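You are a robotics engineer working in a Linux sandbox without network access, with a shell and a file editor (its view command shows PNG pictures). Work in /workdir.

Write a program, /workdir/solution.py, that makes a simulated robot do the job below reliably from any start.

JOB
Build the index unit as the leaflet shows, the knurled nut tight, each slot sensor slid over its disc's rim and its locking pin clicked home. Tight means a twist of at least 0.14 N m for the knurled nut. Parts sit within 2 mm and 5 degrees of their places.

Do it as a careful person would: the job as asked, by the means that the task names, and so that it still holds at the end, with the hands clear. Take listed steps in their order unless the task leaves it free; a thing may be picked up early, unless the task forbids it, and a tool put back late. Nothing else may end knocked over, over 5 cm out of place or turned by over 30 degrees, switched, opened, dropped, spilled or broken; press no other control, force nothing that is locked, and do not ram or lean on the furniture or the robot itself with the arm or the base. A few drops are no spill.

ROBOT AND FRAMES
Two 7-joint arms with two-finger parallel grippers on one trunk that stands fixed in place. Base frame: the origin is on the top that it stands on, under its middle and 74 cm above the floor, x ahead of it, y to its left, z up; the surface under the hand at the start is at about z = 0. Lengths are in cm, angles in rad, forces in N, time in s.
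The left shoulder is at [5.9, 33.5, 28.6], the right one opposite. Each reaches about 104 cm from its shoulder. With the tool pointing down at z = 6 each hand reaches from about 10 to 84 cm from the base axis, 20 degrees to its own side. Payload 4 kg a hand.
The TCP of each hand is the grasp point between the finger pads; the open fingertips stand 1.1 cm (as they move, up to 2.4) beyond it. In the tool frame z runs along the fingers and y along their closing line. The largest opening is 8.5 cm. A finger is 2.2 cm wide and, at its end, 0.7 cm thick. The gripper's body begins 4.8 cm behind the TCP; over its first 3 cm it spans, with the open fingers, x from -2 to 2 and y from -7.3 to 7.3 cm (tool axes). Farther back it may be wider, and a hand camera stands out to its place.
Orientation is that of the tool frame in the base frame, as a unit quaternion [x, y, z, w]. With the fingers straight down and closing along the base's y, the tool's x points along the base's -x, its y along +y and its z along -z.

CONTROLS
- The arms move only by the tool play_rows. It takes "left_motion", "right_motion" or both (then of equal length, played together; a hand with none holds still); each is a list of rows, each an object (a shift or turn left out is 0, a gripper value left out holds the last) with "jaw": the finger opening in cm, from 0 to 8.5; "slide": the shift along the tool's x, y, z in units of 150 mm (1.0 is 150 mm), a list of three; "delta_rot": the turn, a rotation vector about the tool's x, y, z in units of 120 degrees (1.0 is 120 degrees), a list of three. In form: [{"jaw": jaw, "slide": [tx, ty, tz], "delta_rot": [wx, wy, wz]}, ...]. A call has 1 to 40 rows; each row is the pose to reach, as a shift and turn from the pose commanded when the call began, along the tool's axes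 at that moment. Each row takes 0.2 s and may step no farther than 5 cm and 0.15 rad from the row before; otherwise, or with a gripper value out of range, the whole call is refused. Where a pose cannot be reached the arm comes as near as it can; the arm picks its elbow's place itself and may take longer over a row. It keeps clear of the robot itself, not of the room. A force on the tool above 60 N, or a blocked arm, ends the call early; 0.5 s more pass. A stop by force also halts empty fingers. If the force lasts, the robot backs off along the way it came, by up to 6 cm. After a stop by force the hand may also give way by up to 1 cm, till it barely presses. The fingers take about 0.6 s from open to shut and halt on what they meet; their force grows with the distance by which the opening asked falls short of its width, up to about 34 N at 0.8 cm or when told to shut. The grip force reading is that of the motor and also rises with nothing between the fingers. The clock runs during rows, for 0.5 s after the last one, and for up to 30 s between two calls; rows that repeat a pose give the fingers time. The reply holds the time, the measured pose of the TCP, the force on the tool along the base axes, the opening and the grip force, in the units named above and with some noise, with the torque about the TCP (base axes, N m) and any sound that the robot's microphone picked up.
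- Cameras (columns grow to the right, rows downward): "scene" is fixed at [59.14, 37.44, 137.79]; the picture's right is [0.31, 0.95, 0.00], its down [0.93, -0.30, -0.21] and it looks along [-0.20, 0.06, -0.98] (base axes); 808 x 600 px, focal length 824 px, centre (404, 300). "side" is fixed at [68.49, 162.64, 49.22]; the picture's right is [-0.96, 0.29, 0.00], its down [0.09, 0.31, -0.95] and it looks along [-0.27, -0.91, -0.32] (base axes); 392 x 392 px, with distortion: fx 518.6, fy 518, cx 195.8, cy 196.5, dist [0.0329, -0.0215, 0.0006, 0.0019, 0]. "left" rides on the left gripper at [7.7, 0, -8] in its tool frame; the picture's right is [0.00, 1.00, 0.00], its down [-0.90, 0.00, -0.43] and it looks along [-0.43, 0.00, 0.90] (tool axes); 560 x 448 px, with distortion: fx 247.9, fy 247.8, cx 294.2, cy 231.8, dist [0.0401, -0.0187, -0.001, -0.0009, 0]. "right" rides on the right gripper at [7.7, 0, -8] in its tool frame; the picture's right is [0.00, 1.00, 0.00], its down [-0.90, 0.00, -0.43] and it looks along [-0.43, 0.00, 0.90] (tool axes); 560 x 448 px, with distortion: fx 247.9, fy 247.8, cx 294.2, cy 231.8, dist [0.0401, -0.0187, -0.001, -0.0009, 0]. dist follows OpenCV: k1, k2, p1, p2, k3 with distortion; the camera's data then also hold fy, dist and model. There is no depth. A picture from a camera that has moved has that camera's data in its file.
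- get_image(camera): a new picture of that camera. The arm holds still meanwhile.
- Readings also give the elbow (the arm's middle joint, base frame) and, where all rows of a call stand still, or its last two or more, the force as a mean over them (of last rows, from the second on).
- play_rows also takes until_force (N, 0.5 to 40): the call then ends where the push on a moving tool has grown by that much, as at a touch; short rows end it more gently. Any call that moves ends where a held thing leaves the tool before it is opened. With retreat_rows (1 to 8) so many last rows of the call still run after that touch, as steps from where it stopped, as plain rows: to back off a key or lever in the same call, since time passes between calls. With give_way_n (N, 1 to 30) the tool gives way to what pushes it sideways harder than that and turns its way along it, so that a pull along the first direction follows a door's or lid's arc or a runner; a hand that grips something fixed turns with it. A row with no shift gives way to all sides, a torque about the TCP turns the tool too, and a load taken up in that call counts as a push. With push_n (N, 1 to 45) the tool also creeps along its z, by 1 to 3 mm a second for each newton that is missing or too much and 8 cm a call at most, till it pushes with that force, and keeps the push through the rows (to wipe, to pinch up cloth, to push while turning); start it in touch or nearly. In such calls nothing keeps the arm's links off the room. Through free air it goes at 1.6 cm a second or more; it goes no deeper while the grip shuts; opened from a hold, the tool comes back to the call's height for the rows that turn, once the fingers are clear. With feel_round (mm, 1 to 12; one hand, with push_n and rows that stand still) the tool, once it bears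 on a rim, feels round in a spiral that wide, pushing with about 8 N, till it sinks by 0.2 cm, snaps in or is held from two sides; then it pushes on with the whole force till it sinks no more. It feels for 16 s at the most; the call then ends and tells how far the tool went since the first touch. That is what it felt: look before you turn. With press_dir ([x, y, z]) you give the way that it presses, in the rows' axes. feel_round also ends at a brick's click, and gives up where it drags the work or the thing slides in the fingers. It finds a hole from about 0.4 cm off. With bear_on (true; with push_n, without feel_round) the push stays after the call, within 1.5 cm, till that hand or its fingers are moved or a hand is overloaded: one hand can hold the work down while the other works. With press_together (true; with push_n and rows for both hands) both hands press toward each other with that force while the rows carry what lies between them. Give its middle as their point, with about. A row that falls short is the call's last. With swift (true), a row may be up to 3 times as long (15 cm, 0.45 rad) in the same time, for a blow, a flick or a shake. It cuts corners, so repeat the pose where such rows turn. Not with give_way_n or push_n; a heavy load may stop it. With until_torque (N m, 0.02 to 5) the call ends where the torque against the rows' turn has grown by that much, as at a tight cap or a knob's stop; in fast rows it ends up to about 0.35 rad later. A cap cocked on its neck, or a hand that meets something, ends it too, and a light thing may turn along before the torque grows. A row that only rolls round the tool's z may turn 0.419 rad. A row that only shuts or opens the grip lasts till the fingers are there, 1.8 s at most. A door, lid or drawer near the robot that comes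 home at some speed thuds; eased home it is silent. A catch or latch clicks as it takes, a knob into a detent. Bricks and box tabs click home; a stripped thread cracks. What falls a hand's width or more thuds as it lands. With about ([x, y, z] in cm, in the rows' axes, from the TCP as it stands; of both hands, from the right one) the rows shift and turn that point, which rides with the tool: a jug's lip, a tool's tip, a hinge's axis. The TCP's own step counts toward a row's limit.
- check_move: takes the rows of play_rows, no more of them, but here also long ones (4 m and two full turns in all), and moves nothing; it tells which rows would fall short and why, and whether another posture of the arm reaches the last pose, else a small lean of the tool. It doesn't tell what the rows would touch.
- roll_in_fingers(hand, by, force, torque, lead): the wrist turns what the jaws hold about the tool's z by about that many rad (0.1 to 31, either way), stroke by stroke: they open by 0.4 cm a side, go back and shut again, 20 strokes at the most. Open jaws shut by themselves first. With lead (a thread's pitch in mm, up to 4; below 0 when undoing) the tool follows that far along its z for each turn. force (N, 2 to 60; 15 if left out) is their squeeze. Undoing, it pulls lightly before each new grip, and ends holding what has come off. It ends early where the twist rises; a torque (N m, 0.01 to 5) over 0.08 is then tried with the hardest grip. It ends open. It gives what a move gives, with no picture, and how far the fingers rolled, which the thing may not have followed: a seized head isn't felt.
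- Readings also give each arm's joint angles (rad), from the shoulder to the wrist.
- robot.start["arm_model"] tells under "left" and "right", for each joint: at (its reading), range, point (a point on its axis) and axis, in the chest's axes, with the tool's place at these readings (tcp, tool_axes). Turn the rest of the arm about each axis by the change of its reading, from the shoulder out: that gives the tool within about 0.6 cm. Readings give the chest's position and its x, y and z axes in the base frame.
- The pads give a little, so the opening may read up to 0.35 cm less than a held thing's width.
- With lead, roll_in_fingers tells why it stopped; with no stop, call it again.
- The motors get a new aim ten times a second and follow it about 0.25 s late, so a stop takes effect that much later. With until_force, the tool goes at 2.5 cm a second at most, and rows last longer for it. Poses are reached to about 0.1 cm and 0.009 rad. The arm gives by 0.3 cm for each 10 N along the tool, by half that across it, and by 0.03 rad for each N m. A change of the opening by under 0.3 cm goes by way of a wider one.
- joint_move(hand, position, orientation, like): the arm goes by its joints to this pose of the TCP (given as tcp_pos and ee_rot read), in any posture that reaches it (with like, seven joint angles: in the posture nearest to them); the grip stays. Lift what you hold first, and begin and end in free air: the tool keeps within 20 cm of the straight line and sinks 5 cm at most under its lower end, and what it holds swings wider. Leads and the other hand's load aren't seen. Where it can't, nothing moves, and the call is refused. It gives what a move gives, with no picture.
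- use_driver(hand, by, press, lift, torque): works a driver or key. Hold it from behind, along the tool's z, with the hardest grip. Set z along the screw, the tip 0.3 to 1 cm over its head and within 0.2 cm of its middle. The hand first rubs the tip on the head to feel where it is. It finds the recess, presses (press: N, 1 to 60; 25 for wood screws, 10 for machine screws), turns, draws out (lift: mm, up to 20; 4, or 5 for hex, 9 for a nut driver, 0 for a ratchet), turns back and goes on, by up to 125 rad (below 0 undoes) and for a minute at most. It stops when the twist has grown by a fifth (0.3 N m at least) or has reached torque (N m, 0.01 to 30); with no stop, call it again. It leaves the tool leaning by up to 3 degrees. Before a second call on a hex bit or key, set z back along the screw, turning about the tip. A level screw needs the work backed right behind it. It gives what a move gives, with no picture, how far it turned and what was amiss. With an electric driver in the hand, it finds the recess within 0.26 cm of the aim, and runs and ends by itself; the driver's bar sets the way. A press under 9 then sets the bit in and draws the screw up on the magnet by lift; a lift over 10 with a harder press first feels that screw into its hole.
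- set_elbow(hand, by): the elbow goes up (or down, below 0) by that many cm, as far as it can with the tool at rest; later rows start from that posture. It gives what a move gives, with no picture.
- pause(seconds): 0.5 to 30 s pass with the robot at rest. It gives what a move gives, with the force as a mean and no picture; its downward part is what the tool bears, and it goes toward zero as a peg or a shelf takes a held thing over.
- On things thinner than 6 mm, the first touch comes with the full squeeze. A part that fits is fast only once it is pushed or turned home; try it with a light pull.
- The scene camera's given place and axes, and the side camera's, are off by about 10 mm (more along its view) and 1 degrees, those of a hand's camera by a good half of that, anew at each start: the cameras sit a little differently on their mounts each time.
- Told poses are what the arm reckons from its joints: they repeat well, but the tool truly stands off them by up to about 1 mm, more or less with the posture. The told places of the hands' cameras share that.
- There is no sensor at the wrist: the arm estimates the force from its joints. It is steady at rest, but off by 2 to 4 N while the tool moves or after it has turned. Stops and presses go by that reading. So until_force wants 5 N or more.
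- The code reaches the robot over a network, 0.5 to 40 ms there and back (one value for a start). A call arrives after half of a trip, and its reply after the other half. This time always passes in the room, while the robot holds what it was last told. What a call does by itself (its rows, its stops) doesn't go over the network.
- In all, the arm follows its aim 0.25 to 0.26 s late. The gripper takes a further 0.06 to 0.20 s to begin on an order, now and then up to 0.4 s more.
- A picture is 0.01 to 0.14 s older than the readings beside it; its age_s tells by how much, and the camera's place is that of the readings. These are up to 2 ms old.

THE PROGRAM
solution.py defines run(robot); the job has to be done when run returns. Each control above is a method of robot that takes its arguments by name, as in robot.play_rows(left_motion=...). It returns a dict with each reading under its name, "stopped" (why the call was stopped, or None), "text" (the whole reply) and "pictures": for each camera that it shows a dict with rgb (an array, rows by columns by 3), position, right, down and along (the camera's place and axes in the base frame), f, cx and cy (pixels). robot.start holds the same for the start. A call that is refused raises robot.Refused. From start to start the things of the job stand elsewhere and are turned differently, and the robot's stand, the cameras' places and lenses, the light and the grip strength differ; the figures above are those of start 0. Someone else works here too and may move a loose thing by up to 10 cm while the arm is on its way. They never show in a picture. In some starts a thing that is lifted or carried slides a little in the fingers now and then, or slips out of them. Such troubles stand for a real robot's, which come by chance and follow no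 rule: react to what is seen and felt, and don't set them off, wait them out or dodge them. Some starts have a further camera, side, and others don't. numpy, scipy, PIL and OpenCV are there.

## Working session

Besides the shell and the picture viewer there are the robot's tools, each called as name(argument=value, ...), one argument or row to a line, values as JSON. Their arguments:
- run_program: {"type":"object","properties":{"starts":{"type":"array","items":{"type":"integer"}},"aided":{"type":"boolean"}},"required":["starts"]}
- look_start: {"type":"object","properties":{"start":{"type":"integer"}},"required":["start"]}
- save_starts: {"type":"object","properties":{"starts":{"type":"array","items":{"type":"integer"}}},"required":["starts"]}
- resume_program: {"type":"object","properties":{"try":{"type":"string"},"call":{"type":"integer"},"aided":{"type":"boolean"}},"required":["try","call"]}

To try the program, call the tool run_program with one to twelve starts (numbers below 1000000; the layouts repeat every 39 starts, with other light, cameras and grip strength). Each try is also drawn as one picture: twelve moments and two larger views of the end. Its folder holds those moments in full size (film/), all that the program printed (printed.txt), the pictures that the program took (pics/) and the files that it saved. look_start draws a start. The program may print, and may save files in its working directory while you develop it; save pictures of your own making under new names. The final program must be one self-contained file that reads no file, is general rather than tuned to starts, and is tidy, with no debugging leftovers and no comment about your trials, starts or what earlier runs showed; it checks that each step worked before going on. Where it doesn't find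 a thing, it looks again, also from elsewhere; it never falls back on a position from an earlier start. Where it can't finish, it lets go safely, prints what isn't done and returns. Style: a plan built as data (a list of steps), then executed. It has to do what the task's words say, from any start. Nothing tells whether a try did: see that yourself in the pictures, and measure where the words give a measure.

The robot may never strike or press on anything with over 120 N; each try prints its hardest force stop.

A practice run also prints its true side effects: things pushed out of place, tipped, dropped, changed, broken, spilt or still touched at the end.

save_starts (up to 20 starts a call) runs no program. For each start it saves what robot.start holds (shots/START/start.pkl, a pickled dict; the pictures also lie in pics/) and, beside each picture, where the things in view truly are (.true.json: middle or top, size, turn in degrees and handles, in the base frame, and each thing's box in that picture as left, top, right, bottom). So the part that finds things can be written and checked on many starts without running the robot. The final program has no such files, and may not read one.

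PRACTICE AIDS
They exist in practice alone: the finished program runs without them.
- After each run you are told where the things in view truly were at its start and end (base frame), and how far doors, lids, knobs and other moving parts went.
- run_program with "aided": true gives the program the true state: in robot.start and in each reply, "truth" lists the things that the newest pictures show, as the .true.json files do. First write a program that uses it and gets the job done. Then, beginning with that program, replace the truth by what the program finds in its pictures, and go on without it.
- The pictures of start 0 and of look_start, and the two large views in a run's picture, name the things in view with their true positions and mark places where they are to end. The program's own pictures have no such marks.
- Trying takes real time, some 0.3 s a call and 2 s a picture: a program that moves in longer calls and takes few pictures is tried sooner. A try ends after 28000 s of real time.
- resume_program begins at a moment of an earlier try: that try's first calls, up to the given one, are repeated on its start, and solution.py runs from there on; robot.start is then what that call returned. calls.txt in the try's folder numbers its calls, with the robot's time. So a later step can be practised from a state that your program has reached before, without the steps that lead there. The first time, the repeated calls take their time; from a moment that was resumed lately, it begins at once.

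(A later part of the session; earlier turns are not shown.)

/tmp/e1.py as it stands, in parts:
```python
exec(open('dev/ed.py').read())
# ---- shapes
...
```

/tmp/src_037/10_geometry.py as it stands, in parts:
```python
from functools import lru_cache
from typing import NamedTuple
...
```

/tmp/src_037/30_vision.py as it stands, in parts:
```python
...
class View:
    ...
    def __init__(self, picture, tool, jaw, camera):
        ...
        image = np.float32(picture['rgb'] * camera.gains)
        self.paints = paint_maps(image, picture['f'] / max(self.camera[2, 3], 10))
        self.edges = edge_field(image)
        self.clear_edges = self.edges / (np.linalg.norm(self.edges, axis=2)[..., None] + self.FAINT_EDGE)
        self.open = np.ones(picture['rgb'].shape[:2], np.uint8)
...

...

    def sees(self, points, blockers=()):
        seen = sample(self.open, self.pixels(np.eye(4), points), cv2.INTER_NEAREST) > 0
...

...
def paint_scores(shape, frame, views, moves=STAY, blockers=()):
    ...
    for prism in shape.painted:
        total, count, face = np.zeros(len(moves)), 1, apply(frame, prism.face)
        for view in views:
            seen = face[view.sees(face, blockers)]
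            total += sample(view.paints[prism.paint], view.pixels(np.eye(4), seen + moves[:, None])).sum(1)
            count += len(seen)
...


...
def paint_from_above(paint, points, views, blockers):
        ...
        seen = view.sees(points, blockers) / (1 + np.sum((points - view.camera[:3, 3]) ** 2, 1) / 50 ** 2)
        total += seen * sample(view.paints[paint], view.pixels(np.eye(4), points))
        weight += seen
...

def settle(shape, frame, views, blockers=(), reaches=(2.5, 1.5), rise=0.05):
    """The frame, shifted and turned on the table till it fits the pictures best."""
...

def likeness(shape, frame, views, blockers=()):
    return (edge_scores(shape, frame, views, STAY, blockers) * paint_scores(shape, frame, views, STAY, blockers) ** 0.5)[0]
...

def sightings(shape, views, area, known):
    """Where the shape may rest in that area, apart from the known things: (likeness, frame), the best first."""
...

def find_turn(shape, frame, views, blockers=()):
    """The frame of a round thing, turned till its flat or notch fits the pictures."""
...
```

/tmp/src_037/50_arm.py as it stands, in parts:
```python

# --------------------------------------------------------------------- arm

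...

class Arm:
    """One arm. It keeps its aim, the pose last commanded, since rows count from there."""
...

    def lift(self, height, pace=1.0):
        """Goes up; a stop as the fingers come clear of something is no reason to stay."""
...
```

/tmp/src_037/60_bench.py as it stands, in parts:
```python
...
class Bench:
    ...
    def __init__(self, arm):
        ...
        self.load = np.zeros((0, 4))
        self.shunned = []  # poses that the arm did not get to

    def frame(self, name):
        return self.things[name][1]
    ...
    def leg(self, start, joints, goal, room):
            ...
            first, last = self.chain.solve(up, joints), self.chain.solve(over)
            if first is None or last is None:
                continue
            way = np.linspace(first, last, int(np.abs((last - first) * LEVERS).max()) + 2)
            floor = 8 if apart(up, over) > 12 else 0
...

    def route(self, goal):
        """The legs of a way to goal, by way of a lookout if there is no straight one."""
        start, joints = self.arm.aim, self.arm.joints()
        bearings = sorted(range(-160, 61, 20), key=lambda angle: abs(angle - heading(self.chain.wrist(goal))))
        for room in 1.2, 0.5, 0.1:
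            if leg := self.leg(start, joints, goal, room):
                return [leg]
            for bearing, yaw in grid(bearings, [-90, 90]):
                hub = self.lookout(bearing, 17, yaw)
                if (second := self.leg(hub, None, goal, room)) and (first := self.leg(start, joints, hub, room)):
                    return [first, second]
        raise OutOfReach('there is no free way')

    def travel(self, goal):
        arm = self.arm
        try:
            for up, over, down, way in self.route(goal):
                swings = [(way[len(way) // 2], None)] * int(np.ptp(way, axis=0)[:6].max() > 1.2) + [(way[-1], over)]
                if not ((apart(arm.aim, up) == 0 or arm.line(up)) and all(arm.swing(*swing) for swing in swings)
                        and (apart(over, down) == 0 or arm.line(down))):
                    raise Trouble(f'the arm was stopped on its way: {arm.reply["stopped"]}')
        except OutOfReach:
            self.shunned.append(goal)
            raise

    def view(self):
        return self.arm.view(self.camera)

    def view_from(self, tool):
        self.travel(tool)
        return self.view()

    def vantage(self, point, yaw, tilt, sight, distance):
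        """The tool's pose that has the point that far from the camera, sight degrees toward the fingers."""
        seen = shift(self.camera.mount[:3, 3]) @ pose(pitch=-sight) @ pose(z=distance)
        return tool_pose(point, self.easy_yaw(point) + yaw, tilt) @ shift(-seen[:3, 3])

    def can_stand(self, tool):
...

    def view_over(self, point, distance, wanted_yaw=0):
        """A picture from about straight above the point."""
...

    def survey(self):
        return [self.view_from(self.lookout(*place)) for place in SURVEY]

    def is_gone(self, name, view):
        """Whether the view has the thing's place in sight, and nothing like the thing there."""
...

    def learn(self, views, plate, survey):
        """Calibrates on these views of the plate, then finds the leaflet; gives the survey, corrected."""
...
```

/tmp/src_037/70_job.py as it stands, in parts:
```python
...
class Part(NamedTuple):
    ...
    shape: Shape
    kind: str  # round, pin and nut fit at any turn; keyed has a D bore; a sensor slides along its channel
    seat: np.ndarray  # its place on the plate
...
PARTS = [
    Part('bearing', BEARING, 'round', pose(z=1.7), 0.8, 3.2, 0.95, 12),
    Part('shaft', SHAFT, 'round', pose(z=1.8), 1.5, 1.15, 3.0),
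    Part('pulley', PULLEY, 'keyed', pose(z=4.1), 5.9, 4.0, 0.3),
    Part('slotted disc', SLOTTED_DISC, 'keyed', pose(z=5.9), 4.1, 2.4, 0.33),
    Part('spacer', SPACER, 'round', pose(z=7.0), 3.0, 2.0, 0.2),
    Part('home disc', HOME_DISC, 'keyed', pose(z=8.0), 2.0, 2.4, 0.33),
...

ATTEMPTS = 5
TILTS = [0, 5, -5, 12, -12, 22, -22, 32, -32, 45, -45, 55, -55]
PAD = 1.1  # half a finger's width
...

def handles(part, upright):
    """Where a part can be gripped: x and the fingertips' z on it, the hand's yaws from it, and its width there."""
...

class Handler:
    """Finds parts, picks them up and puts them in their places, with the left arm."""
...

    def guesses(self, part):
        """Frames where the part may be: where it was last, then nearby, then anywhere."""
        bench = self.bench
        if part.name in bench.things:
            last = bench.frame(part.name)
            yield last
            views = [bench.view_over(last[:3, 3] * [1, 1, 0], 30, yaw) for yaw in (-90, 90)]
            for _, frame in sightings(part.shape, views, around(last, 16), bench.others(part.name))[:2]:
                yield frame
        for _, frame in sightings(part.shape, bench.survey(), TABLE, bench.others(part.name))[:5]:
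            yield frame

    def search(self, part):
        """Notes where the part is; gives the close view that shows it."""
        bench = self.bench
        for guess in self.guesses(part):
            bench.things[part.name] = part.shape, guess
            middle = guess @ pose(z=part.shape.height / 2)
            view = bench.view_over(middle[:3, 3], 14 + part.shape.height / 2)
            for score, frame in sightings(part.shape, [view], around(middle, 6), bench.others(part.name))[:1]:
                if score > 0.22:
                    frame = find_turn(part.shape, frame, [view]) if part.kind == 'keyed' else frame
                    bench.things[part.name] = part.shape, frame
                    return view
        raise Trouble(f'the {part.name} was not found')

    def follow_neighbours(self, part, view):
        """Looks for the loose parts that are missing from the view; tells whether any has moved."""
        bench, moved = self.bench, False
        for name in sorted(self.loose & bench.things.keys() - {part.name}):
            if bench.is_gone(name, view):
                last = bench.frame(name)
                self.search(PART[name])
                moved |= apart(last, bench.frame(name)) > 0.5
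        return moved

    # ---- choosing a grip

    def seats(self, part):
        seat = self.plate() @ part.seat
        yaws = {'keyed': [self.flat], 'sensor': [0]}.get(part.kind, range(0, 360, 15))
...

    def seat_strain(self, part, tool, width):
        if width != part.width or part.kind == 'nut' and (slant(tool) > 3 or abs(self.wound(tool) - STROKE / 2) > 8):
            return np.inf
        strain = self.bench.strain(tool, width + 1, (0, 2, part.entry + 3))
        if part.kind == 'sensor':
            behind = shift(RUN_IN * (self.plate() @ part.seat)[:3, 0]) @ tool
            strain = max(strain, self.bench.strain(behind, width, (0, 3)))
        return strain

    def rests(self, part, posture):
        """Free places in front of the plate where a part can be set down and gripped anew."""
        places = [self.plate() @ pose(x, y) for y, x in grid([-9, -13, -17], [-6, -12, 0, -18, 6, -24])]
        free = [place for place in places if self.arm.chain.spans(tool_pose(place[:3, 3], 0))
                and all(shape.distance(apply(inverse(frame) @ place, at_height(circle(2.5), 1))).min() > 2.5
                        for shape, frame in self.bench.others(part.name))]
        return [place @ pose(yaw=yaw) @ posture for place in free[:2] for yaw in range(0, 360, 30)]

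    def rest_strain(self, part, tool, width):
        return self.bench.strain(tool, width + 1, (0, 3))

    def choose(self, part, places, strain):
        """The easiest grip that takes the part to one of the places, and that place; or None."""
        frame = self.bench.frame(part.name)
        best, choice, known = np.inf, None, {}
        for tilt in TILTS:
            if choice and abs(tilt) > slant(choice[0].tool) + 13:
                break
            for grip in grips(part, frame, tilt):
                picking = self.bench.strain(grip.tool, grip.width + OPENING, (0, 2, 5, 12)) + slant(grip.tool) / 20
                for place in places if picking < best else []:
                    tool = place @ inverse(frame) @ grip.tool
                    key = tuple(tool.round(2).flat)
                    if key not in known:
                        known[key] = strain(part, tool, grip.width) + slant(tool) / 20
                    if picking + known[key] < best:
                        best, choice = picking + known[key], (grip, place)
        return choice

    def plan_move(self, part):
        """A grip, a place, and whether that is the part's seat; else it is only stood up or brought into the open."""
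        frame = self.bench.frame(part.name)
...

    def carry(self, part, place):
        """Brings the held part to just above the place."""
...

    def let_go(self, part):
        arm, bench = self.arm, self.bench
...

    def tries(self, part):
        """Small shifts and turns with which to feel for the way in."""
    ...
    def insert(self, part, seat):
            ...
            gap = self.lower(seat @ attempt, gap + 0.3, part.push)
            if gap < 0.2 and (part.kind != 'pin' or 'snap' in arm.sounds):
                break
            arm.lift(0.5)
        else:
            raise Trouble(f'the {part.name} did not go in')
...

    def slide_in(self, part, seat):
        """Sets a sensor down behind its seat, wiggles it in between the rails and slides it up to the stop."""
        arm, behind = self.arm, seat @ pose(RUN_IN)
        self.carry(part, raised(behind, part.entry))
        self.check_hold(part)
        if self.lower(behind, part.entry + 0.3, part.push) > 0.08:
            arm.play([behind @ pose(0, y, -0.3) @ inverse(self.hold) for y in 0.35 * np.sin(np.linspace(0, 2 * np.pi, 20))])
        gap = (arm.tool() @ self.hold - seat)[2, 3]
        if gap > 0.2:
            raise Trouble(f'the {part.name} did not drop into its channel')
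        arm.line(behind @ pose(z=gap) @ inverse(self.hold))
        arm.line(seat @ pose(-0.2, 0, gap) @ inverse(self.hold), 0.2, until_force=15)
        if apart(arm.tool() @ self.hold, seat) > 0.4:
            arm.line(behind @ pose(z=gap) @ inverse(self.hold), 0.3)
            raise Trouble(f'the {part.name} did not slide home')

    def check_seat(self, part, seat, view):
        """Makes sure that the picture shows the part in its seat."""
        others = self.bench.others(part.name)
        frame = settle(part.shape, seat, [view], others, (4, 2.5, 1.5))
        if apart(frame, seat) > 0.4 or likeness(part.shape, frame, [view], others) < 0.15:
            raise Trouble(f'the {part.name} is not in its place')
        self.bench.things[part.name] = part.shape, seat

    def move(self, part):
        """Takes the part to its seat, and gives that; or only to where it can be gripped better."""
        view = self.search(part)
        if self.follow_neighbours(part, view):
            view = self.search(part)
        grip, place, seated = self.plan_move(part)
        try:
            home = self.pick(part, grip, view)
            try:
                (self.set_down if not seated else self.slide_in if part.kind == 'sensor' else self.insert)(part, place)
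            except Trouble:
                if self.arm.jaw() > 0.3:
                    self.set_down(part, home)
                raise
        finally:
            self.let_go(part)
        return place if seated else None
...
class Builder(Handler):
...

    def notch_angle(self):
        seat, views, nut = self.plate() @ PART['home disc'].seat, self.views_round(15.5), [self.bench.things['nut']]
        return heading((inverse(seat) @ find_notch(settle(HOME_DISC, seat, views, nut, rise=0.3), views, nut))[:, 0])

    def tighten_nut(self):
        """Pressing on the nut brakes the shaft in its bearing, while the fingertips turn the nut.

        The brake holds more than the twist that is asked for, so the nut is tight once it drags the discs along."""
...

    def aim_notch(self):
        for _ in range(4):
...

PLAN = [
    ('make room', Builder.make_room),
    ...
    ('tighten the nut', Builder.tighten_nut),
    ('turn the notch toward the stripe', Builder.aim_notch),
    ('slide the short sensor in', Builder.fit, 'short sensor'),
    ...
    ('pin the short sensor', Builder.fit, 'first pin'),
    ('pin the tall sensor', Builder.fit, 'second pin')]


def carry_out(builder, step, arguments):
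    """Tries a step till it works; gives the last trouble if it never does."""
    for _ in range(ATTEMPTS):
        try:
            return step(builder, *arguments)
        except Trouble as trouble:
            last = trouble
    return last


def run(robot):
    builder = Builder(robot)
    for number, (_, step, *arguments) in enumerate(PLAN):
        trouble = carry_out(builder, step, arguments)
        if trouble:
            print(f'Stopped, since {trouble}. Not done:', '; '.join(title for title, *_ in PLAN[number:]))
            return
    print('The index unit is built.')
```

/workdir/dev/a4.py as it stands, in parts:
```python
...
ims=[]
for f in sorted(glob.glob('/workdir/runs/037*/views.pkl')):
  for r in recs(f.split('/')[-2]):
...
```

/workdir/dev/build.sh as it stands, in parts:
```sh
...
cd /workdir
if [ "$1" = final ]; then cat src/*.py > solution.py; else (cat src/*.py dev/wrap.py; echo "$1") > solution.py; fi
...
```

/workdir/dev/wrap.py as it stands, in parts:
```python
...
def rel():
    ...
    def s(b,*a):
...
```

```bash
cd /workdir && python3 /tmp/e1.py && cat > /tmp/e2.py <<'E'
exec(open('dev/ed.py').read())
sub('src/30_vision.py',
("        self.paints = paint_maps(image, picture['f'] / max(self.camera[2, 3], 10))\n",
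"        paints = paint_maps(image, picture['f'] / max(self.camera[2, 3], 10))\n        self.paints = {paint: np.uint8(255 * shares) for paint, shares in paints.items()}\n"),
("    def sees(self, points, blockers=()):","""    def paint_at(self, paint, points):
        return sample(self.paints[paint], self.pixels(np.eye(4), points)) / 255

    def sees(self, points, blockers=()):"""),
("""        total, count, face = np.zeros(len(moves)), 1, apply(frame, prism.face)""","""        total, count, face = np.full(len(moves), 0.5), 1, apply(frame, prism.face)"""),
("sample(view.paints[prism.paint], view.pixels(np.eye(4), seen + moves[:, None])).sum(1)","view.paint_at(prism.paint, seen + moves[:, None]).sum(1)"),
("seen * sample(view.paints[paint], view.pixels(np.eye(4), points))","seen * view.paint_at(paint, points)"))
between('src/30_vision.py','def settle(','def likeness','''def settle(shape, frame, views, blockers=(), reaches=(2.5, 1.5), rise=0.05, tipping=False):
    """The frame, shifted and turned on the table, or tipped too, till it fits the pictures best."""
    middle = apply(frame, shape.middle)

    def placing(numbers, view=None):
        return pose(*middle + numbers[:3], *numbers[3:]) @ shift(-middle) @ frame

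    return placing(adjust(shape, views, placing, [0.5, 0.5, rise, 4] + [10, 10] * tipping, reaches, blockers))


''')
between('src/30_vision.py','def sightings(','def find_turn','''def clearance(points, things):
    return np.min([shape.distance(apply(inverse(frame), points)) for shape, frame in things], 0)


def rough_sightings(shape, views, area, known, blockers, level):
    """Frames in which the shape may rest at that level, on the table or on a known thing, with the views to check them in."""
    moves = grid(*[np.linspace(-0.8, 0.8, 9)] * 2, [0])
    for rest, turns in shape.rests:
        found = spots(shape.painted[:1 if turns > 1 else None], raised(rest, level), views, area, blockers)
        under, over = [clearance(at_height(found[:, :2], z), known) for z in (level, level + 0.7)]
        about_spot = shift(-apply(rest, shape.painted[0].middle)) @ rest
        for spot in found[(over > 0.55) & (np.minimum(under, level) < 0.5)][:12 if turns > 1 else 80]:
            near = nearest_views(views, spot, blockers)
            frames = np.array([pose(*spot, 360 * turn / turns) @ about_spot for turn in range(turns)])
            paints = np.array([paint_scores(shape, frame, near[:3], moves[::2]).max() for frame in frames])
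            if paints.max() > 0.15:
                yield best_fit(shape, frames[paints > 0.75 * paints.max()], moves, near[:3], blockers), near


def sightings(shape, views, area, known, levels=(0,)):
    """Where the shape may be in that area, apart from the known things: (likeness, frame), the best first."""
    blockers = [(other, frame) for other, frame in known if other in (EASEL, ARM_BASE, TRUNK)]
    rough = [seen for level in levels for seen in rough_sightings(shape, views, area, known, blockers, level)]
    found = []
    for frame, near in sorted(rough, key=lambda seen: -likeness(shape, *seen, blockers))[:12]:
        frame = settle(shape, frame, near, blockers)
        found.append((likeness(shape, frame, near, blockers) * (0.85 if lean(frame) > 1 else 1), frame))
        if any(levels):
            frame = settle(shape, frame, near, blockers, (8, 5, 3, 1.5), rise=0.5, tipping=True)
            found.append((0.75 * likeness(shape, frame, near, blockers), frame))
    return sorted(found, key=lambda sighting: -sighting[0])


''')

# ---- bench
sub('src/60_bench.py',
("        self.shunned = []  # poses that the arm did not get to\n","        self.shunned = []  # poses that the arm did not get to\n        self.refused = []  # swings that it did not take on, as their first and last joint angles\n"),
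("""            if first is None or last is None:
                continue
""","""            if first is None or last is None or any(np.allclose([first, last], bad, atol=0.5) for bad in self.refused):
                continue
"""))
between('src/60_bench.py','    def route(','    def view(self)','''    def route(self, goal):
        """The legs of a way to goal, by way of a lookout if there is no straight one; None if there is no way."""
        start, joints = self.arm.aim, self.arm.joints()
        bearings = sorted(range(-160, 61, 20), key=lambda angle: abs(angle - heading(self.chain.wrist(goal))))
        hubs = [self.lookout(bearing, distance, yaw, height) for distance, height in ((23, 21), (17, SURVEY_HEIGHT))
                for bearing, yaw in grid(bearings, [-90, 90])]
        for room in 1.2, 0.5, 0.1:
            if leg := self.leg(start, joints, goal, room):
                return [leg]
            for hub in hubs:
                if (second := self.leg(hub, None, goal, room)) and (first := self.leg(start, joints, hub, room)):
                    return [first, second]
        return None

    def follow(self, up, over, down, way):
        """Goes along a leg; tells whether the arm took it on."""
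        arm = self.arm
        swings = [(way[len(way) // 2], None)] * int(np.ptp(way, axis=0)[:6].max() > 1.2) + [(way[-1], over)]
        try:
            if arm.go_straight(up) and all(arm.swing(*swing) for swing in swings) and arm.go_straight(down):
                return True
        except OutOfReach:
            self.refused.append(way[[0, -1]])
            return False
        raise Trouble(f'the arm was stopped on its way: {arm.reply["stopped"]}')

    def travel(self, goal):
        for _ in range(5):
            legs = self.route(goal)
            if legs is None:
                break
            if all(self.follow(*leg) for leg in legs):
                return
        self.shunned.append(goal)
        raise OutOfReach('there is no free way')

''')
between('src/60_bench.py','    def view_over(','    def survey','''    def views_over(self, point, distance, wanted_yaw=0):
        """A pair of pictures from above the point, side by side."""
        yaws = sorted(range(-150, 151, 30), key=lambda yaw: abs(yaw - wanted_yaw))
        for extra, aside, tilt, yaw in grid([0, 3, 7, 12], [0, -4, 4], [0, 12, -20, 25, -35], yaws):
            middle = self.vantage(point, yaw, tilt, np.clip(5 - tilt, -5, 30), distance + extra)
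            tools = [middle @ pose(y=aside + side) for side in (-5, 5)]
            if all(map(self.can_stand, tools)):
                return [self.view_from(tool) for tool in tools]
        raise Trouble('there is no room to look')

    def lookout(self, bearing, distance, yaw=-90, height=SURVEY_HEIGHT):
        return tool_pose(apply(pose(*self.chain.shoulder[:2], height, bearing), [distance, 0, 0]), bearing + yaw)

''')
between('src/60_bench.py','    def is_gone(','    def learn','''    def sightings(self, name, shape, views, area):
        """Where the views may show the thing: on the table or, unless it is plainly there, on top of something."""
        others = self.others(name)
        found = sightings(shape, views, area, others)
        if found and found[0][0] > 0.5:
            return found
        tops = [frame[2, 3] + prism.high for other, frame in others if lean(frame) < 10 for prism in other.solids]
        levels = [level for level in 0.65 * np.unique(np.round(np.array(tops) / 0.65)) if 0 < level < 11]
        return sightings(shape, views, area, others, [0, *levels])

    def shows(self, name, view):
        """Whether the view has the thing where it is thought to be."""
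        (shape, frame), others = self.things[name], self.others(name)
        seen = settle(shape, frame, [view], others, (4, 2.5, 1.5))
        return apart(seen, frame) < 0.4 and edge_scores(shape, seen, [view], STAY, others)[0] > 0.22

    def is_gone(self, name, view):
        """Whether the view has the thing's place in sight, and not the thing."""
        shape, frame = self.things[name]
        in_sight = view.sees(apply(frame, shape.points), self.others(name)).mean() > 0.8
        return in_sight and apart(frame, view.camera) < 30 and not self.shows(name, view)

''')
sub('src/50_arm.py',
("    def lift(self, height, pace=1.0):","""    def go_straight(self, goal):
        return apart(self.aim, goal) < 0.01 or self.line(goal)

    def lift(self, height, pace=1.0):"""))
E
python3 /tmp/e2.py
```

```text
(no output)
```

```bash
cd /workdir && cat > /tmp/e3.py <<'E'
exec(open('dev/ed.py').read())
P='src/70_job.py'
sub(P,
("kind: str  # round, pin and nut fit","kind: str  # ring, rod, pin and nut fit"),
("BEARING, 'round'","BEARING, 'ring'"),("SHAFT, 'round'","SHAFT, 'rod'"),("SPACER, 'round'","SPACER, 'ring'"),
("ATTEMPTS = 5","ATTEMPTS = 8"),
("55, -55]","55, -55, -62]"))
between(P,'def handles(','class Handler','''def stands(frame):
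    return lean(frame) < 35


def upside_down(frame):
    return lean(frame) > 145


def standing_handles(part, frame, corner):
    """Where a standing part can be gripped: the pads' middle, the hand's yaws from there, and the width."""
    places = [(0, part.grip, range(0, 360, 15))]
    if part.kind == 'sensor':
        places = [(0.55, part.grip, (0, 180)), (0.9, part.grip, (0, 180)), (-0.15, part.grip + 0.8, (0, 180)),
                  (3.1, 0.35, (0, 180)), (-0.55, part.grip, (90, 270))]
    return [(frame @ pose(x, 0, z + corner), yaws, part.width) for x, z, yaws in places]


def fallen_handles(part, frame, corner):
    """The same for a part that lies on its side or on its head."""
    shape, x = part.shape, -0.55 if part.kind == 'sensor' else 0
    places = [(min(part.grip + corner, shape.height - 0.1), (0, 180), part.width)]
    if upside_down(frame):
        places = [(shape.height, range(0, 360, 45), np.ptp(shape.points[:, 0]))]
    elif part.kind == 'pin':
        places.append((shape.height / 2, (90, 270), shape.height))
    for z, yaws, width in places:
        point = apply(frame, [x, 0, z])
        ground = max(shape.heights(frame).min(), point[2] - part.width / 2 - 0.3)
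        for room in 0.15, 0.4:
            yield pose(*point[:2], ground + room + corner, heading(frame[:, 0 if upside_down(frame) else 2])), yaws, width


def grips(part, frame, tilt):
    """The grips with that tilt on the part. A tilted pad reaches lower, with its corner."""
    corner = PAD * np.abs(unit(np.radians(tilt))).sum()
    for middle, yaws, width in (standing_handles if stands(frame) else fallen_handles)(part, frame, corner):
        for yaw in yaws:
            yield Grip(middle @ tool_pose([0, 0, 0], yaw, tilt) @ pose(z=PAD - fingertip(width)), width)


''')
between(P,'    def guesses(','    # ---- choosing','''    def guesses(self, part):
        """Frames where the part may be: where it was last, then nearby, then anywhere."""
        bench = self.bench

        def likely(views, area):
            return [frame for score, frame in bench.sightings(part.name, part.shape, views, area) if score > 0.1]

        if part.name in bench.things:
            last = bench.frame(part.name)
            yield last
            views = [view for yaw in (-90, 90) for view in bench.views_over(last[:3, 3] * [1, 1, 0], 28, yaw)]
            yield from likely(views, around(last, 20))[:5]
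        yield from likely(bench.survey(), TABLE)

    def examine(self, part, guess):
        """Looks for the part from close by: its likeness, its frame, and the views."""
        bench, shape, seat = self.bench, part.shape, self.plate() @ part.seat
        bench.things[part.name] = shape, guess
        point, others = apply(guess, shape.middle), bench.others(part.name)
        views = bench.views_over(np.r_[point[:2], min(point[2], 5)], 14 + shape.height / 2)
        found = bench.sightings(part.name, shape, views, around(shift(point), 7))
        heights = np.outer(np.arange(0, part.entry + 0.1, 0.1), [0, 0, 1])
        over_seat = settle(shape, best_fit(shape, [seat], heights, views, others), views, others, rise=0.3)
        found.append((likeness(shape, over_seat, views, others), over_seat))
        return *max(found, key=lambda sighting: sighting[0]), views

    def search(self, part):
        """Notes where the part is; gives the close views that show it."""
        tried = []
        for guess in self.guesses(part):
            if any(apart(guess, other) < 2.5 for other in tried):
                continue
            tried.append(guess)
            score, frame, views = self.examine(part, guess)
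            if score > 0.2 and apart(frame, guess) > 3:
                score, frame, views = self.examine(part, frame)
            if score > 0.28:
                frame = find_turn(part.shape, frame, views) if part.kind == 'keyed' and stands(frame) else frame
                self.bench.things[part.name] = part.shape, frame
                return views
        self.bench.things.pop(part.name, None)
        raise Trouble(f'the {part.name} was not found')

    def follow_neighbours(self, part, views):
        """Looks for the loose parts that are missing from the views; tells whether any has moved."""
        bench, moved = self.bench, False
        for name in sorted(self.loose & bench.things.keys() - {part.name}):
            if all(bench.is_gone(name, view) for view in views):
                last = bench.frame(name)
                self.search(PART[name])
                moved |= apart(last, bench.frame(name)) > 0.5
        return moved

''')
between(P,'    def seat_strain(','    def carry(','''    def seat_strain(self, part, tool, width):
        too_steep = slant(tool) > {'nut': 3, 'sensor': 35}.get(part.kind, 66)
        if too_steep or width != part.width or part.kind == 'nut' and abs(self.wound(tool) - STROKE / 2) > 8:
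            return np.inf
        strain = self.bench.strain(tool, width + 1, (0, 2, part.entry + 3))
        if part.kind == 'sensor':
            behind = shift(RUN_IN * (self.plate() @ part.seat)[:3, 0]) @ tool
            strain = max(strain, self.bench.strain(behind, width, (0, 3)))
        return strain

    def rests(self, part, postures, heights=(0,)):
        """Free places in front of the plate where a part can be set down and gripped anew."""
        spots = [self.plate() @ pose(x, y) for y, x in grid([-9, -13, -17], [-6, -12, 0, -18, 6, -24])]
        free = [spot for spot in spots if self.arm.chain.spans(tool_pose(spot[:3, 3], 0))
                and clearance(apply(spot, at_height(circle(2.5), 1)), self.bench.others(part.name)).min() > 2.5]
        postures = [part.shape.grounded(shift(-apply(posture, part.shape.middle)) @ posture) for posture in postures]
        return [spot @ pose(z=z, yaw=yaw) @ posture
                for spot in free[:2] for z, yaw in grid(heights, range(0, 360, 30)) for posture in postures]

    def rest_strain(self, part, tool, width):
        return self.bench.strain(tool, width + 1, (0, 3)) + tool[2, 3]

    def choose(self, part, places, strain):
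        """The easiest grip that takes the part to one of the places, and that place; or None."""
        frame, places = self.bench.frame(part.name), np.reshape(places, (-1, 4, 4))
        best, choice, known = np.inf, None, {}
        for tilt in TILTS:
            if choice and abs(tilt) > slant(choice[0].tool) + 13:
                break
            for grip in grips(part, frame, tilt):
                picking = self.bench.strain(grip.tool, grip.width + OPENING, (0, 2, 5, 12)) + slant(grip.tool) / 20
                tools = places @ (inverse(frame) @ grip.tool)
                level = (np.abs(tools[:, 2, 1]) < 0.3) & (tools[:, 2, 2] < -0.4) & (picking < best)
                for place, tool in zip(places[level], tools[level]):
                    key = tuple(tool.round(2).flat)
                    if key not in known:
                        known[key] = strain(part, tool, grip.width) + slant(tool) / 20
                    if picking + known[key] < best:
                        best, choice = picking + known[key], (grip, place)
        return choice

    def plan_move(self, part):
        """A grip, a place, and whether that is the part's seat.

        Otherwise the part is stood up, or tipped till it falls over by itself, or just brought into the open."""
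        frame = self.bench.frame(part.name)
        direct = stands(frame) or part.kind in ('rod', 'pin')
        if direct and (choice := self.choose(part, self.seats(part), self.seat_strain)):
            return *choice, True
        tipped = [pose(pitch=75) @ pose(yaw=spin) for spin in range(0, 360, 45) if upside_down(frame)]
        heights = [0] if stands(frame) else [0, 0.3, 0.6, 0.9]
        for postures in [np.eye(4)], tipped, [frame]:
            if choice := self.choose(part, self.rests(part, postures, heights), self.rest_strain):
                return *choice, False
        raise Trouble(f'the {part.name} cannot be gripped where it is')

    # ---- handling

    def pick(self, part, grip, views):
        """Grips the part; gives the frame where it stands."""
        arm, bench = self.arm, self.bench
        seen = bench.frame(part.name)
        arm.grip(grip.width + OPENING)
        views = [*views, bench.view_from(raised(grip.tool, part.shape.heights(seen).max() + 5 - grip.tool[2, 3]))]
        if not bench.shows(part.name, views[-1]):
            raise Trouble(f'the {part.name} is no longer there')
        frame = settle(part.shape, seen, views, bench.others(part.name), rise=0.3)
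        tool = frame @ inverse(seen) @ grip.tool
        if part.kind == 'keyed' and stands(frame):
            frame = find_turn(part.shape, frame, views)
        if not arm.line(tool, 0.5, until_force=10) and apart(arm.aim, tool) > 0.3:
            raise Trouble(f'the fingers met something above the {part.name}')
        arm.grip(0)
        if abs(arm.jaw() - grip.width) > 0.4:
            raise Trouble(f'the fingers missed the {part.name}')
        self.hold = inverse(arm.tool()) @ frame
        self.hold[1, 3] = (inverse(tool) @ frame)[1, 3]
        del bench.things[part.name]
        return frame

''')
between(P,'    def let_go(','    def tries(','''    def put_back(self, part, home):
        """Sets the held part down where it came from, or else on any free place."""
        for place in [home] + self.rests(part, [home]):
            with suppress(OutOfReach):
                if np.isfinite(self.rest_strain(part, place @ inverse(self.hold), self.arm.jaw())):
                    return self.set_down(part, place)
        raise Stuck(f'there is nowhere to put the {part.name} down')

    def let_go(self, part):
        arm, bench = self.arm, self.bench
        if self.hold is not None:
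            bench.things[part.name] = part.shape, arm.tool() @ self.hold
        self.hold, bench.load = None, bench.load[:0]
        arm.line(arm.tool())
        arm.grip(min(max(part.width, arm.jaw()) + 1, 8.5))
        arm.lift(max(part.shape.heights(bench.frame(part.name)).max() + 5 - arm.aim[2, 3], 1))

''')
sub(P,("""            if gap < 0.2 and (part.kind != 'pin' or 'snap' in arm.sounds):
                break
            arm.lift(0.5)
""","""            if 'snap' in arm.sounds if part.kind == 'pin' else gap < 0.25:
                break
            arm.lift(1 if part.kind == 'pin' else 0.5)
"""))
between(P,'    def slide_in(','# ------------------------------------------------------------------','''    def slide_in(self, part, seat):
        """Feels a rail with the sensor's foot, then for the channel beside it, and slides the sensor to the stop."""
        arm, behind = self.arm, seat @ pose(RUN_IN)
        self.carry(part, raised(behind, part.entry))
        self.check_hold(part)
        rail = self.lower(behind @ pose(y=0.4), part.entry + 0.3, part.push)
        for yaw, y in grid([0, 1.5, -1.5], [0, 0.07, -0.07, 0.14, -0.14, 0.21, -0.21]):
            arm.lift(0.3)
            gap = self.lower(behind @ pose(y=y, yaw=yaw), rail + 0.3, part.push)
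            if gap < rail - 0.11:
                break
        else:
            raise Trouble(f'the {part.name} did not drop into its channel')
        in_channel = pose(0, y, gap - 0.08, yaw) @ inverse(self.hold)
        arm.line(behind @ in_channel)
        arm.line(seat @ pose(-0.2) @ in_channel, 0.2, until_force=18)
        if (inverse(seat) @ arm.tool() @ self.hold)[0, 3] > 0.35:
            arm.line(behind @ in_channel, 0.3)
            raise Trouble(f'the {part.name} did not slide home')

    def move(self, part):
        """Takes the part to its seat, or only to where it can be gripped better; tells whether it sits."""
        bench, views = self.bench, self.search(part)
        if apart(bench.frame(part.name), self.plate() @ part.seat) < 0.3 and lean(bench.frame(part.name)) < 5:
            return True
        if self.follow_neighbours(part, views):
            views = self.search(part)
        grip, place, seated = self.plan_move(part)
        deliver = self.set_down if not seated else self.slide_in if part.kind == 'sensor' else self.insert
        try:
            home = self.pick(part, grip, views)
            try:
                deliver(part, place)
            except Trouble:
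                if self.arm.jaw() > 0.3:
                    self.put_back(part, home)
                raise
        except Trouble:
            self.let_go(part)
            raise
        self.let_go(part)
        bench.things[part.name] = part.shape, place
        return seated and bench.shows(part.name, bench.view())

    def fit(self, name):
        if not any(self.move(PART[name]) for _ in range(5)):
            raise Trouble(f'no grip takes the {name} to its place')
        self.loose.remove(name)


''')
sub('src/50_arm.py',('class Arm:','''class Stuck(Exception):
    """There is no way to go on."""


class Arm:'''))
sub('src/10_geometry.py',('from functools','from contextlib import suppress\nfrom functools'))
between(P,'    def notch_angle(','    def tighten_nut','''    def notch_angle(self):
        seat, views = self.plate() @ PART['home disc'].seat, self.views_round(15.5)
        others = self.bench.others('home disc')
        frame = find_notch(settle(HOME_DISC, seat, views, others, rise=0.3), views, others)
        return heading((inverse(seat) @ frame)[:, 0])

''')
between(P,'    def aim_notch(','PLAN = [','''    def aim_notch(self, tolerance, share):
        """Turns the stack by that share of the notch's error; a disc may also be off within its bore's play."""
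        for _ in range(5):
            angle = self.notch_angle()
            if abs(angle) < tolerance:
                return
            self.turn_nut(NUT_HOME, -share * angle, 0)
        raise Trouble('the notch does not face the stripe')

    def inspect(self, *names):
        views = self.views_round(17)
        for name in names:
            if sum(self.bench.shows(name, view) for view in views) < 2:
                raise Trouble(f'the {name} is no longer in its place')

    def withdraw(self):
        self.arm.lift(SURVEY_HEIGHT - self.arm.aim[2, 3], 2)


''')
sub(P,("Builder.aim_notch),","Builder.aim_notch, 2, 1),"),
("""'second pin')]
""","""'second pin'),
    ('check the notch', Builder.aim_notch, 3.5, 0.6),
    ('check the unit', Builder.inspect, 'nut', 'short sensor', 'tall sensor', 'first pin', 'second pin'),
    ('take the hand away', Builder.withdraw)]
"""))
between(P,'def carry_out',None,'''def carry_out(builder, step, arguments):
    """Tries a step till it works."""
    for _ in range(ATTEMPTS):
        try:
            return step(builder, *arguments)
        except Trouble as trouble:
            last = trouble
    raise Stuck(last)


def run(robot):
    builder = Builder(robot)
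    for number, (_, step, *arguments) in enumerate(PLAN):
        try:
            carry_out(builder, step, arguments)
        except Stuck as reason:
            print(f'Stopped, since {reason}. Not done:', '; '.join(title for title, *_ in PLAN[number:]))
            return
    print('The index unit is built.')
''')
between('dev/wrap.py',"trace(Handler,'check_seat'","trace(Builder,'nut_gap'","""trace(Handler,'move',lambda r,b,p:f"{r} "+ts(p.name,b.bench.frame(p.name)[:3,3]))
trace(Handler,'examine',lambda r,b,p,g:f"{p.name} {r[0]:.2f} {fs(r[1])}")
trace(Builder,'notch_angle',lambda r,b:f"{r:.1f} "+ts('home disc'))
""")
sub('dev/wrap.py',("DEV['part']=arguments[0] if arguments else","DEV['part']=arguments[0] if step.__name__=='fit' else"),
("RESUME=None;",'''def drop(b,part,place):
    """Practice only: lets the part fall somewhere on its way."""
    rng=DEV.setdefault('rng',np.random.default_rng(int(1e4*b.bench.camera.gains[0])))
    b.bench.load=at_height(apply(b.hold,part.shape.points),0.1); goal=raised(b.arm.aim,rng.uniform(*DROP_HEIGHT))
    goal[:2,3]+=rng.uniform(0,1)**2*(b.plate()@part.seat-goal)[:2,3]
    for g in [goal@pose(pitch=rng.uniform(-DROP_TILT,DROP_TILT)) for _ in range(4)]+[goal]:
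        for h in 0,4,8:
            if np.isfinite(b.bench.strain(raised(g,h),part.width+1,[0])) and b.bench.route(raised(g,h)): break
        else: continue
        b.bench.travel(raised(g,h)); break
    else: b.arm.lift(8)
    b.arm.grip(b.arm.jaw()+.6); b.arm.grip(0); log('  DROPPED',part.name,'from',tf(b.arm.aim),ts(part.name,b.arm.aim[:3,3])); raise Trouble('dropped')
_carry=Handler.carry
def carry(self,part,place):
    if part.name in DROP: DROP.remove(part.name); drop(self,part,place)
    _carry(self,part,place)
Handler.carry=carry
def only_drops():
    def fit(b,name):
        p=PART[name]
        if name in DROP: b.move(p)
        for _ in range(4):
            b.search(p); F=b.bench.frame(name)
            if lean(F)<5 and F[2,3]<.4 or p.kind in('rod','pin') and abs(lean(F)-90)<10 and p.shape.heights(F).min()<.4: return log('  RECOVERED',name,ts(name,F[:3,3]))
            b.seats=lambda p:[]
            try: b.move(p)
            finally: del b.seats
    PLAN[2:]=[(p.name,fit,p.name) for p in PARTS]
    global _carry_out; c=_carry_out
    def _carry_out(b,s,a):
        try: c(b,s,a)
        except Stuck:
            b.loose.discard(a[0]); t=tr(a[0]); log('  LOST',a[0],ts(a[0]))
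            with suppress(Trouble):
                if t and t['centre'][2]>0: b.bench.views_over(np.array(t['centre']),15)
DROP=[]; DROP_TILT=0; DROP_HEIGHT=(3,11)
RESUME=None;'''))
E
python3 /tmp/e3.py && sed -i 's/^TABLE = .*/TABLE = [(-8, 80), (-4, 85)]/' src/60_bench.py && dev/build.sh "ATTEMPTS=3" && cat >> dev/lib.py <<'E'
SHP={'plate':PLATE,'leaflet':EASEL,'board':BOARD,'left base':ARM_BASE,'right base':ARM_BASE,'trunk':TRUNK,**{p.name:p.shape for p in PARTS}}
def B(r):
    b=Bench.__new__(Bench); b.things={k:(SHP[k],F) for k,F in r['things'].items()}; return b
E
cat > dev/a3.py <<'E'
from lib import *
import collections
S=collections.defaultdict(list)
for f in sorted(glob.glob('/workdir/runs/037*/views.pkl')):
  R=recs(f.split('/')[-2])
  for i,r in enumerate(R):
    if r['who'][-1] in('pick','fit'):
        p=PART[r['part']]; b=B(r); v=V(r); F=b.frame(p.name); o=b.others(p.name)
        if r['who'][-1]=='fit': F=F.copy(); F[:3,3]=(b.frame('plate')@p.seat)[:3,3]
        G=settle(p.shape,F,[v],o,(4,2.5,1.5)); S[p.name,r['who'][-1]].append('%.2f/%.1f'%(edge_scores(p.shape,G,[v],STAY,o)[0],apart(F,G)))
for k in S: print(*k,*sorted(S[k])[:5])
E
python3 dev/a3.py
```

```text
1601 solution.py
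bearing pick 0.70/0.0 0.75/0.0 0.76/0.0 0.77/0.0 0.77/0.0
bearing fit 0.85/0.0 0.89/0.0 0.90/0.0 0.90/0.0 0.90/0.0
shaft pick -0.26/0.1 0.05/0.2 0.35/0.1 0.44/0.1 0.45/0.1
shaft fit 0.39/0.0 0.42/0.1 0.44/0.1 0.44/0.1 0.44/0.1
pulley pick 0.78/0.0 0.85/0.0 0.86/0.0 0.86/0.0 0.86/0.1
pulley fit 0.59/0.0 0.60/0.0 0.63/0.0 0.65/0.1 0.67/0.1
slotted disc pick 0.47/0.0 0.51/0.0 0.51/0.0 0.53/0.1 0.54/0.0
slotted disc fit 0.26/0.1 0.36/0.1 0.37/0.0 0.37/0.0 0.38/0.1
spacer pick 0.80/0.0 0.80/0.1 0.81/0.0 0.81/0.0 0.81/0.0
spacer fit 0.55/0.0 0.55/0.1 0.59/0.1 0.60/0.1 0.65/0.0
home disc pick 0.01/0.1 0.54/0.0 0.55/0.1 0.57/0.2 0.60/0.0
home disc fit 0.46/0.1 0.50/0.1 0.51/0.0 0.54/0.1 0.54/0.1
nut pick 0.69/0.1 0.70/0.0 0.74/0.0 0.74/0.1 0.75/0.0
nut fit 0.72/0.1 0.74/0.0 0.75/0.0 0.76/0.0 0.78/0.1
short sensor pick 0.54/0.1 0.57/0.1 0.63/0.0 0.63/0.0 0.66/0.1
short sensor fit 0.41/0.1 0.46/0.1 0.46/0.1 0.56/0.0 0.56/0.1
tall sensor pick 0.43/0.1 0.45/0.0 0.70/0.0 0.72/0.1 0.74/0.0
tall sensor fit 0.57/0.1 0.64/0.0 0.65/0.0 0.66/0.0 0.66/0.0
first pin pick 0.19/0.2 0.62/0.1 0.65/0.0 0.70/0.0 0.74/0.0
first pin fit 0.54/0.1 0.55/0.0 0.68/0.1 0.70/0.1
second pin pick 0.44/0.1 0.63/0.1 0.71/0.1 0.75/0.1
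second pin fit 0.37/0.1 0.70/0.0 0.72/0.1 0.73/0.1
```

```bash
cd /workdir
dev/build.sh "ATTEMPTS=3;DROP=list(PART);DROP_TILT=45;only_drops()"
```

```text
1601 solution.py
```

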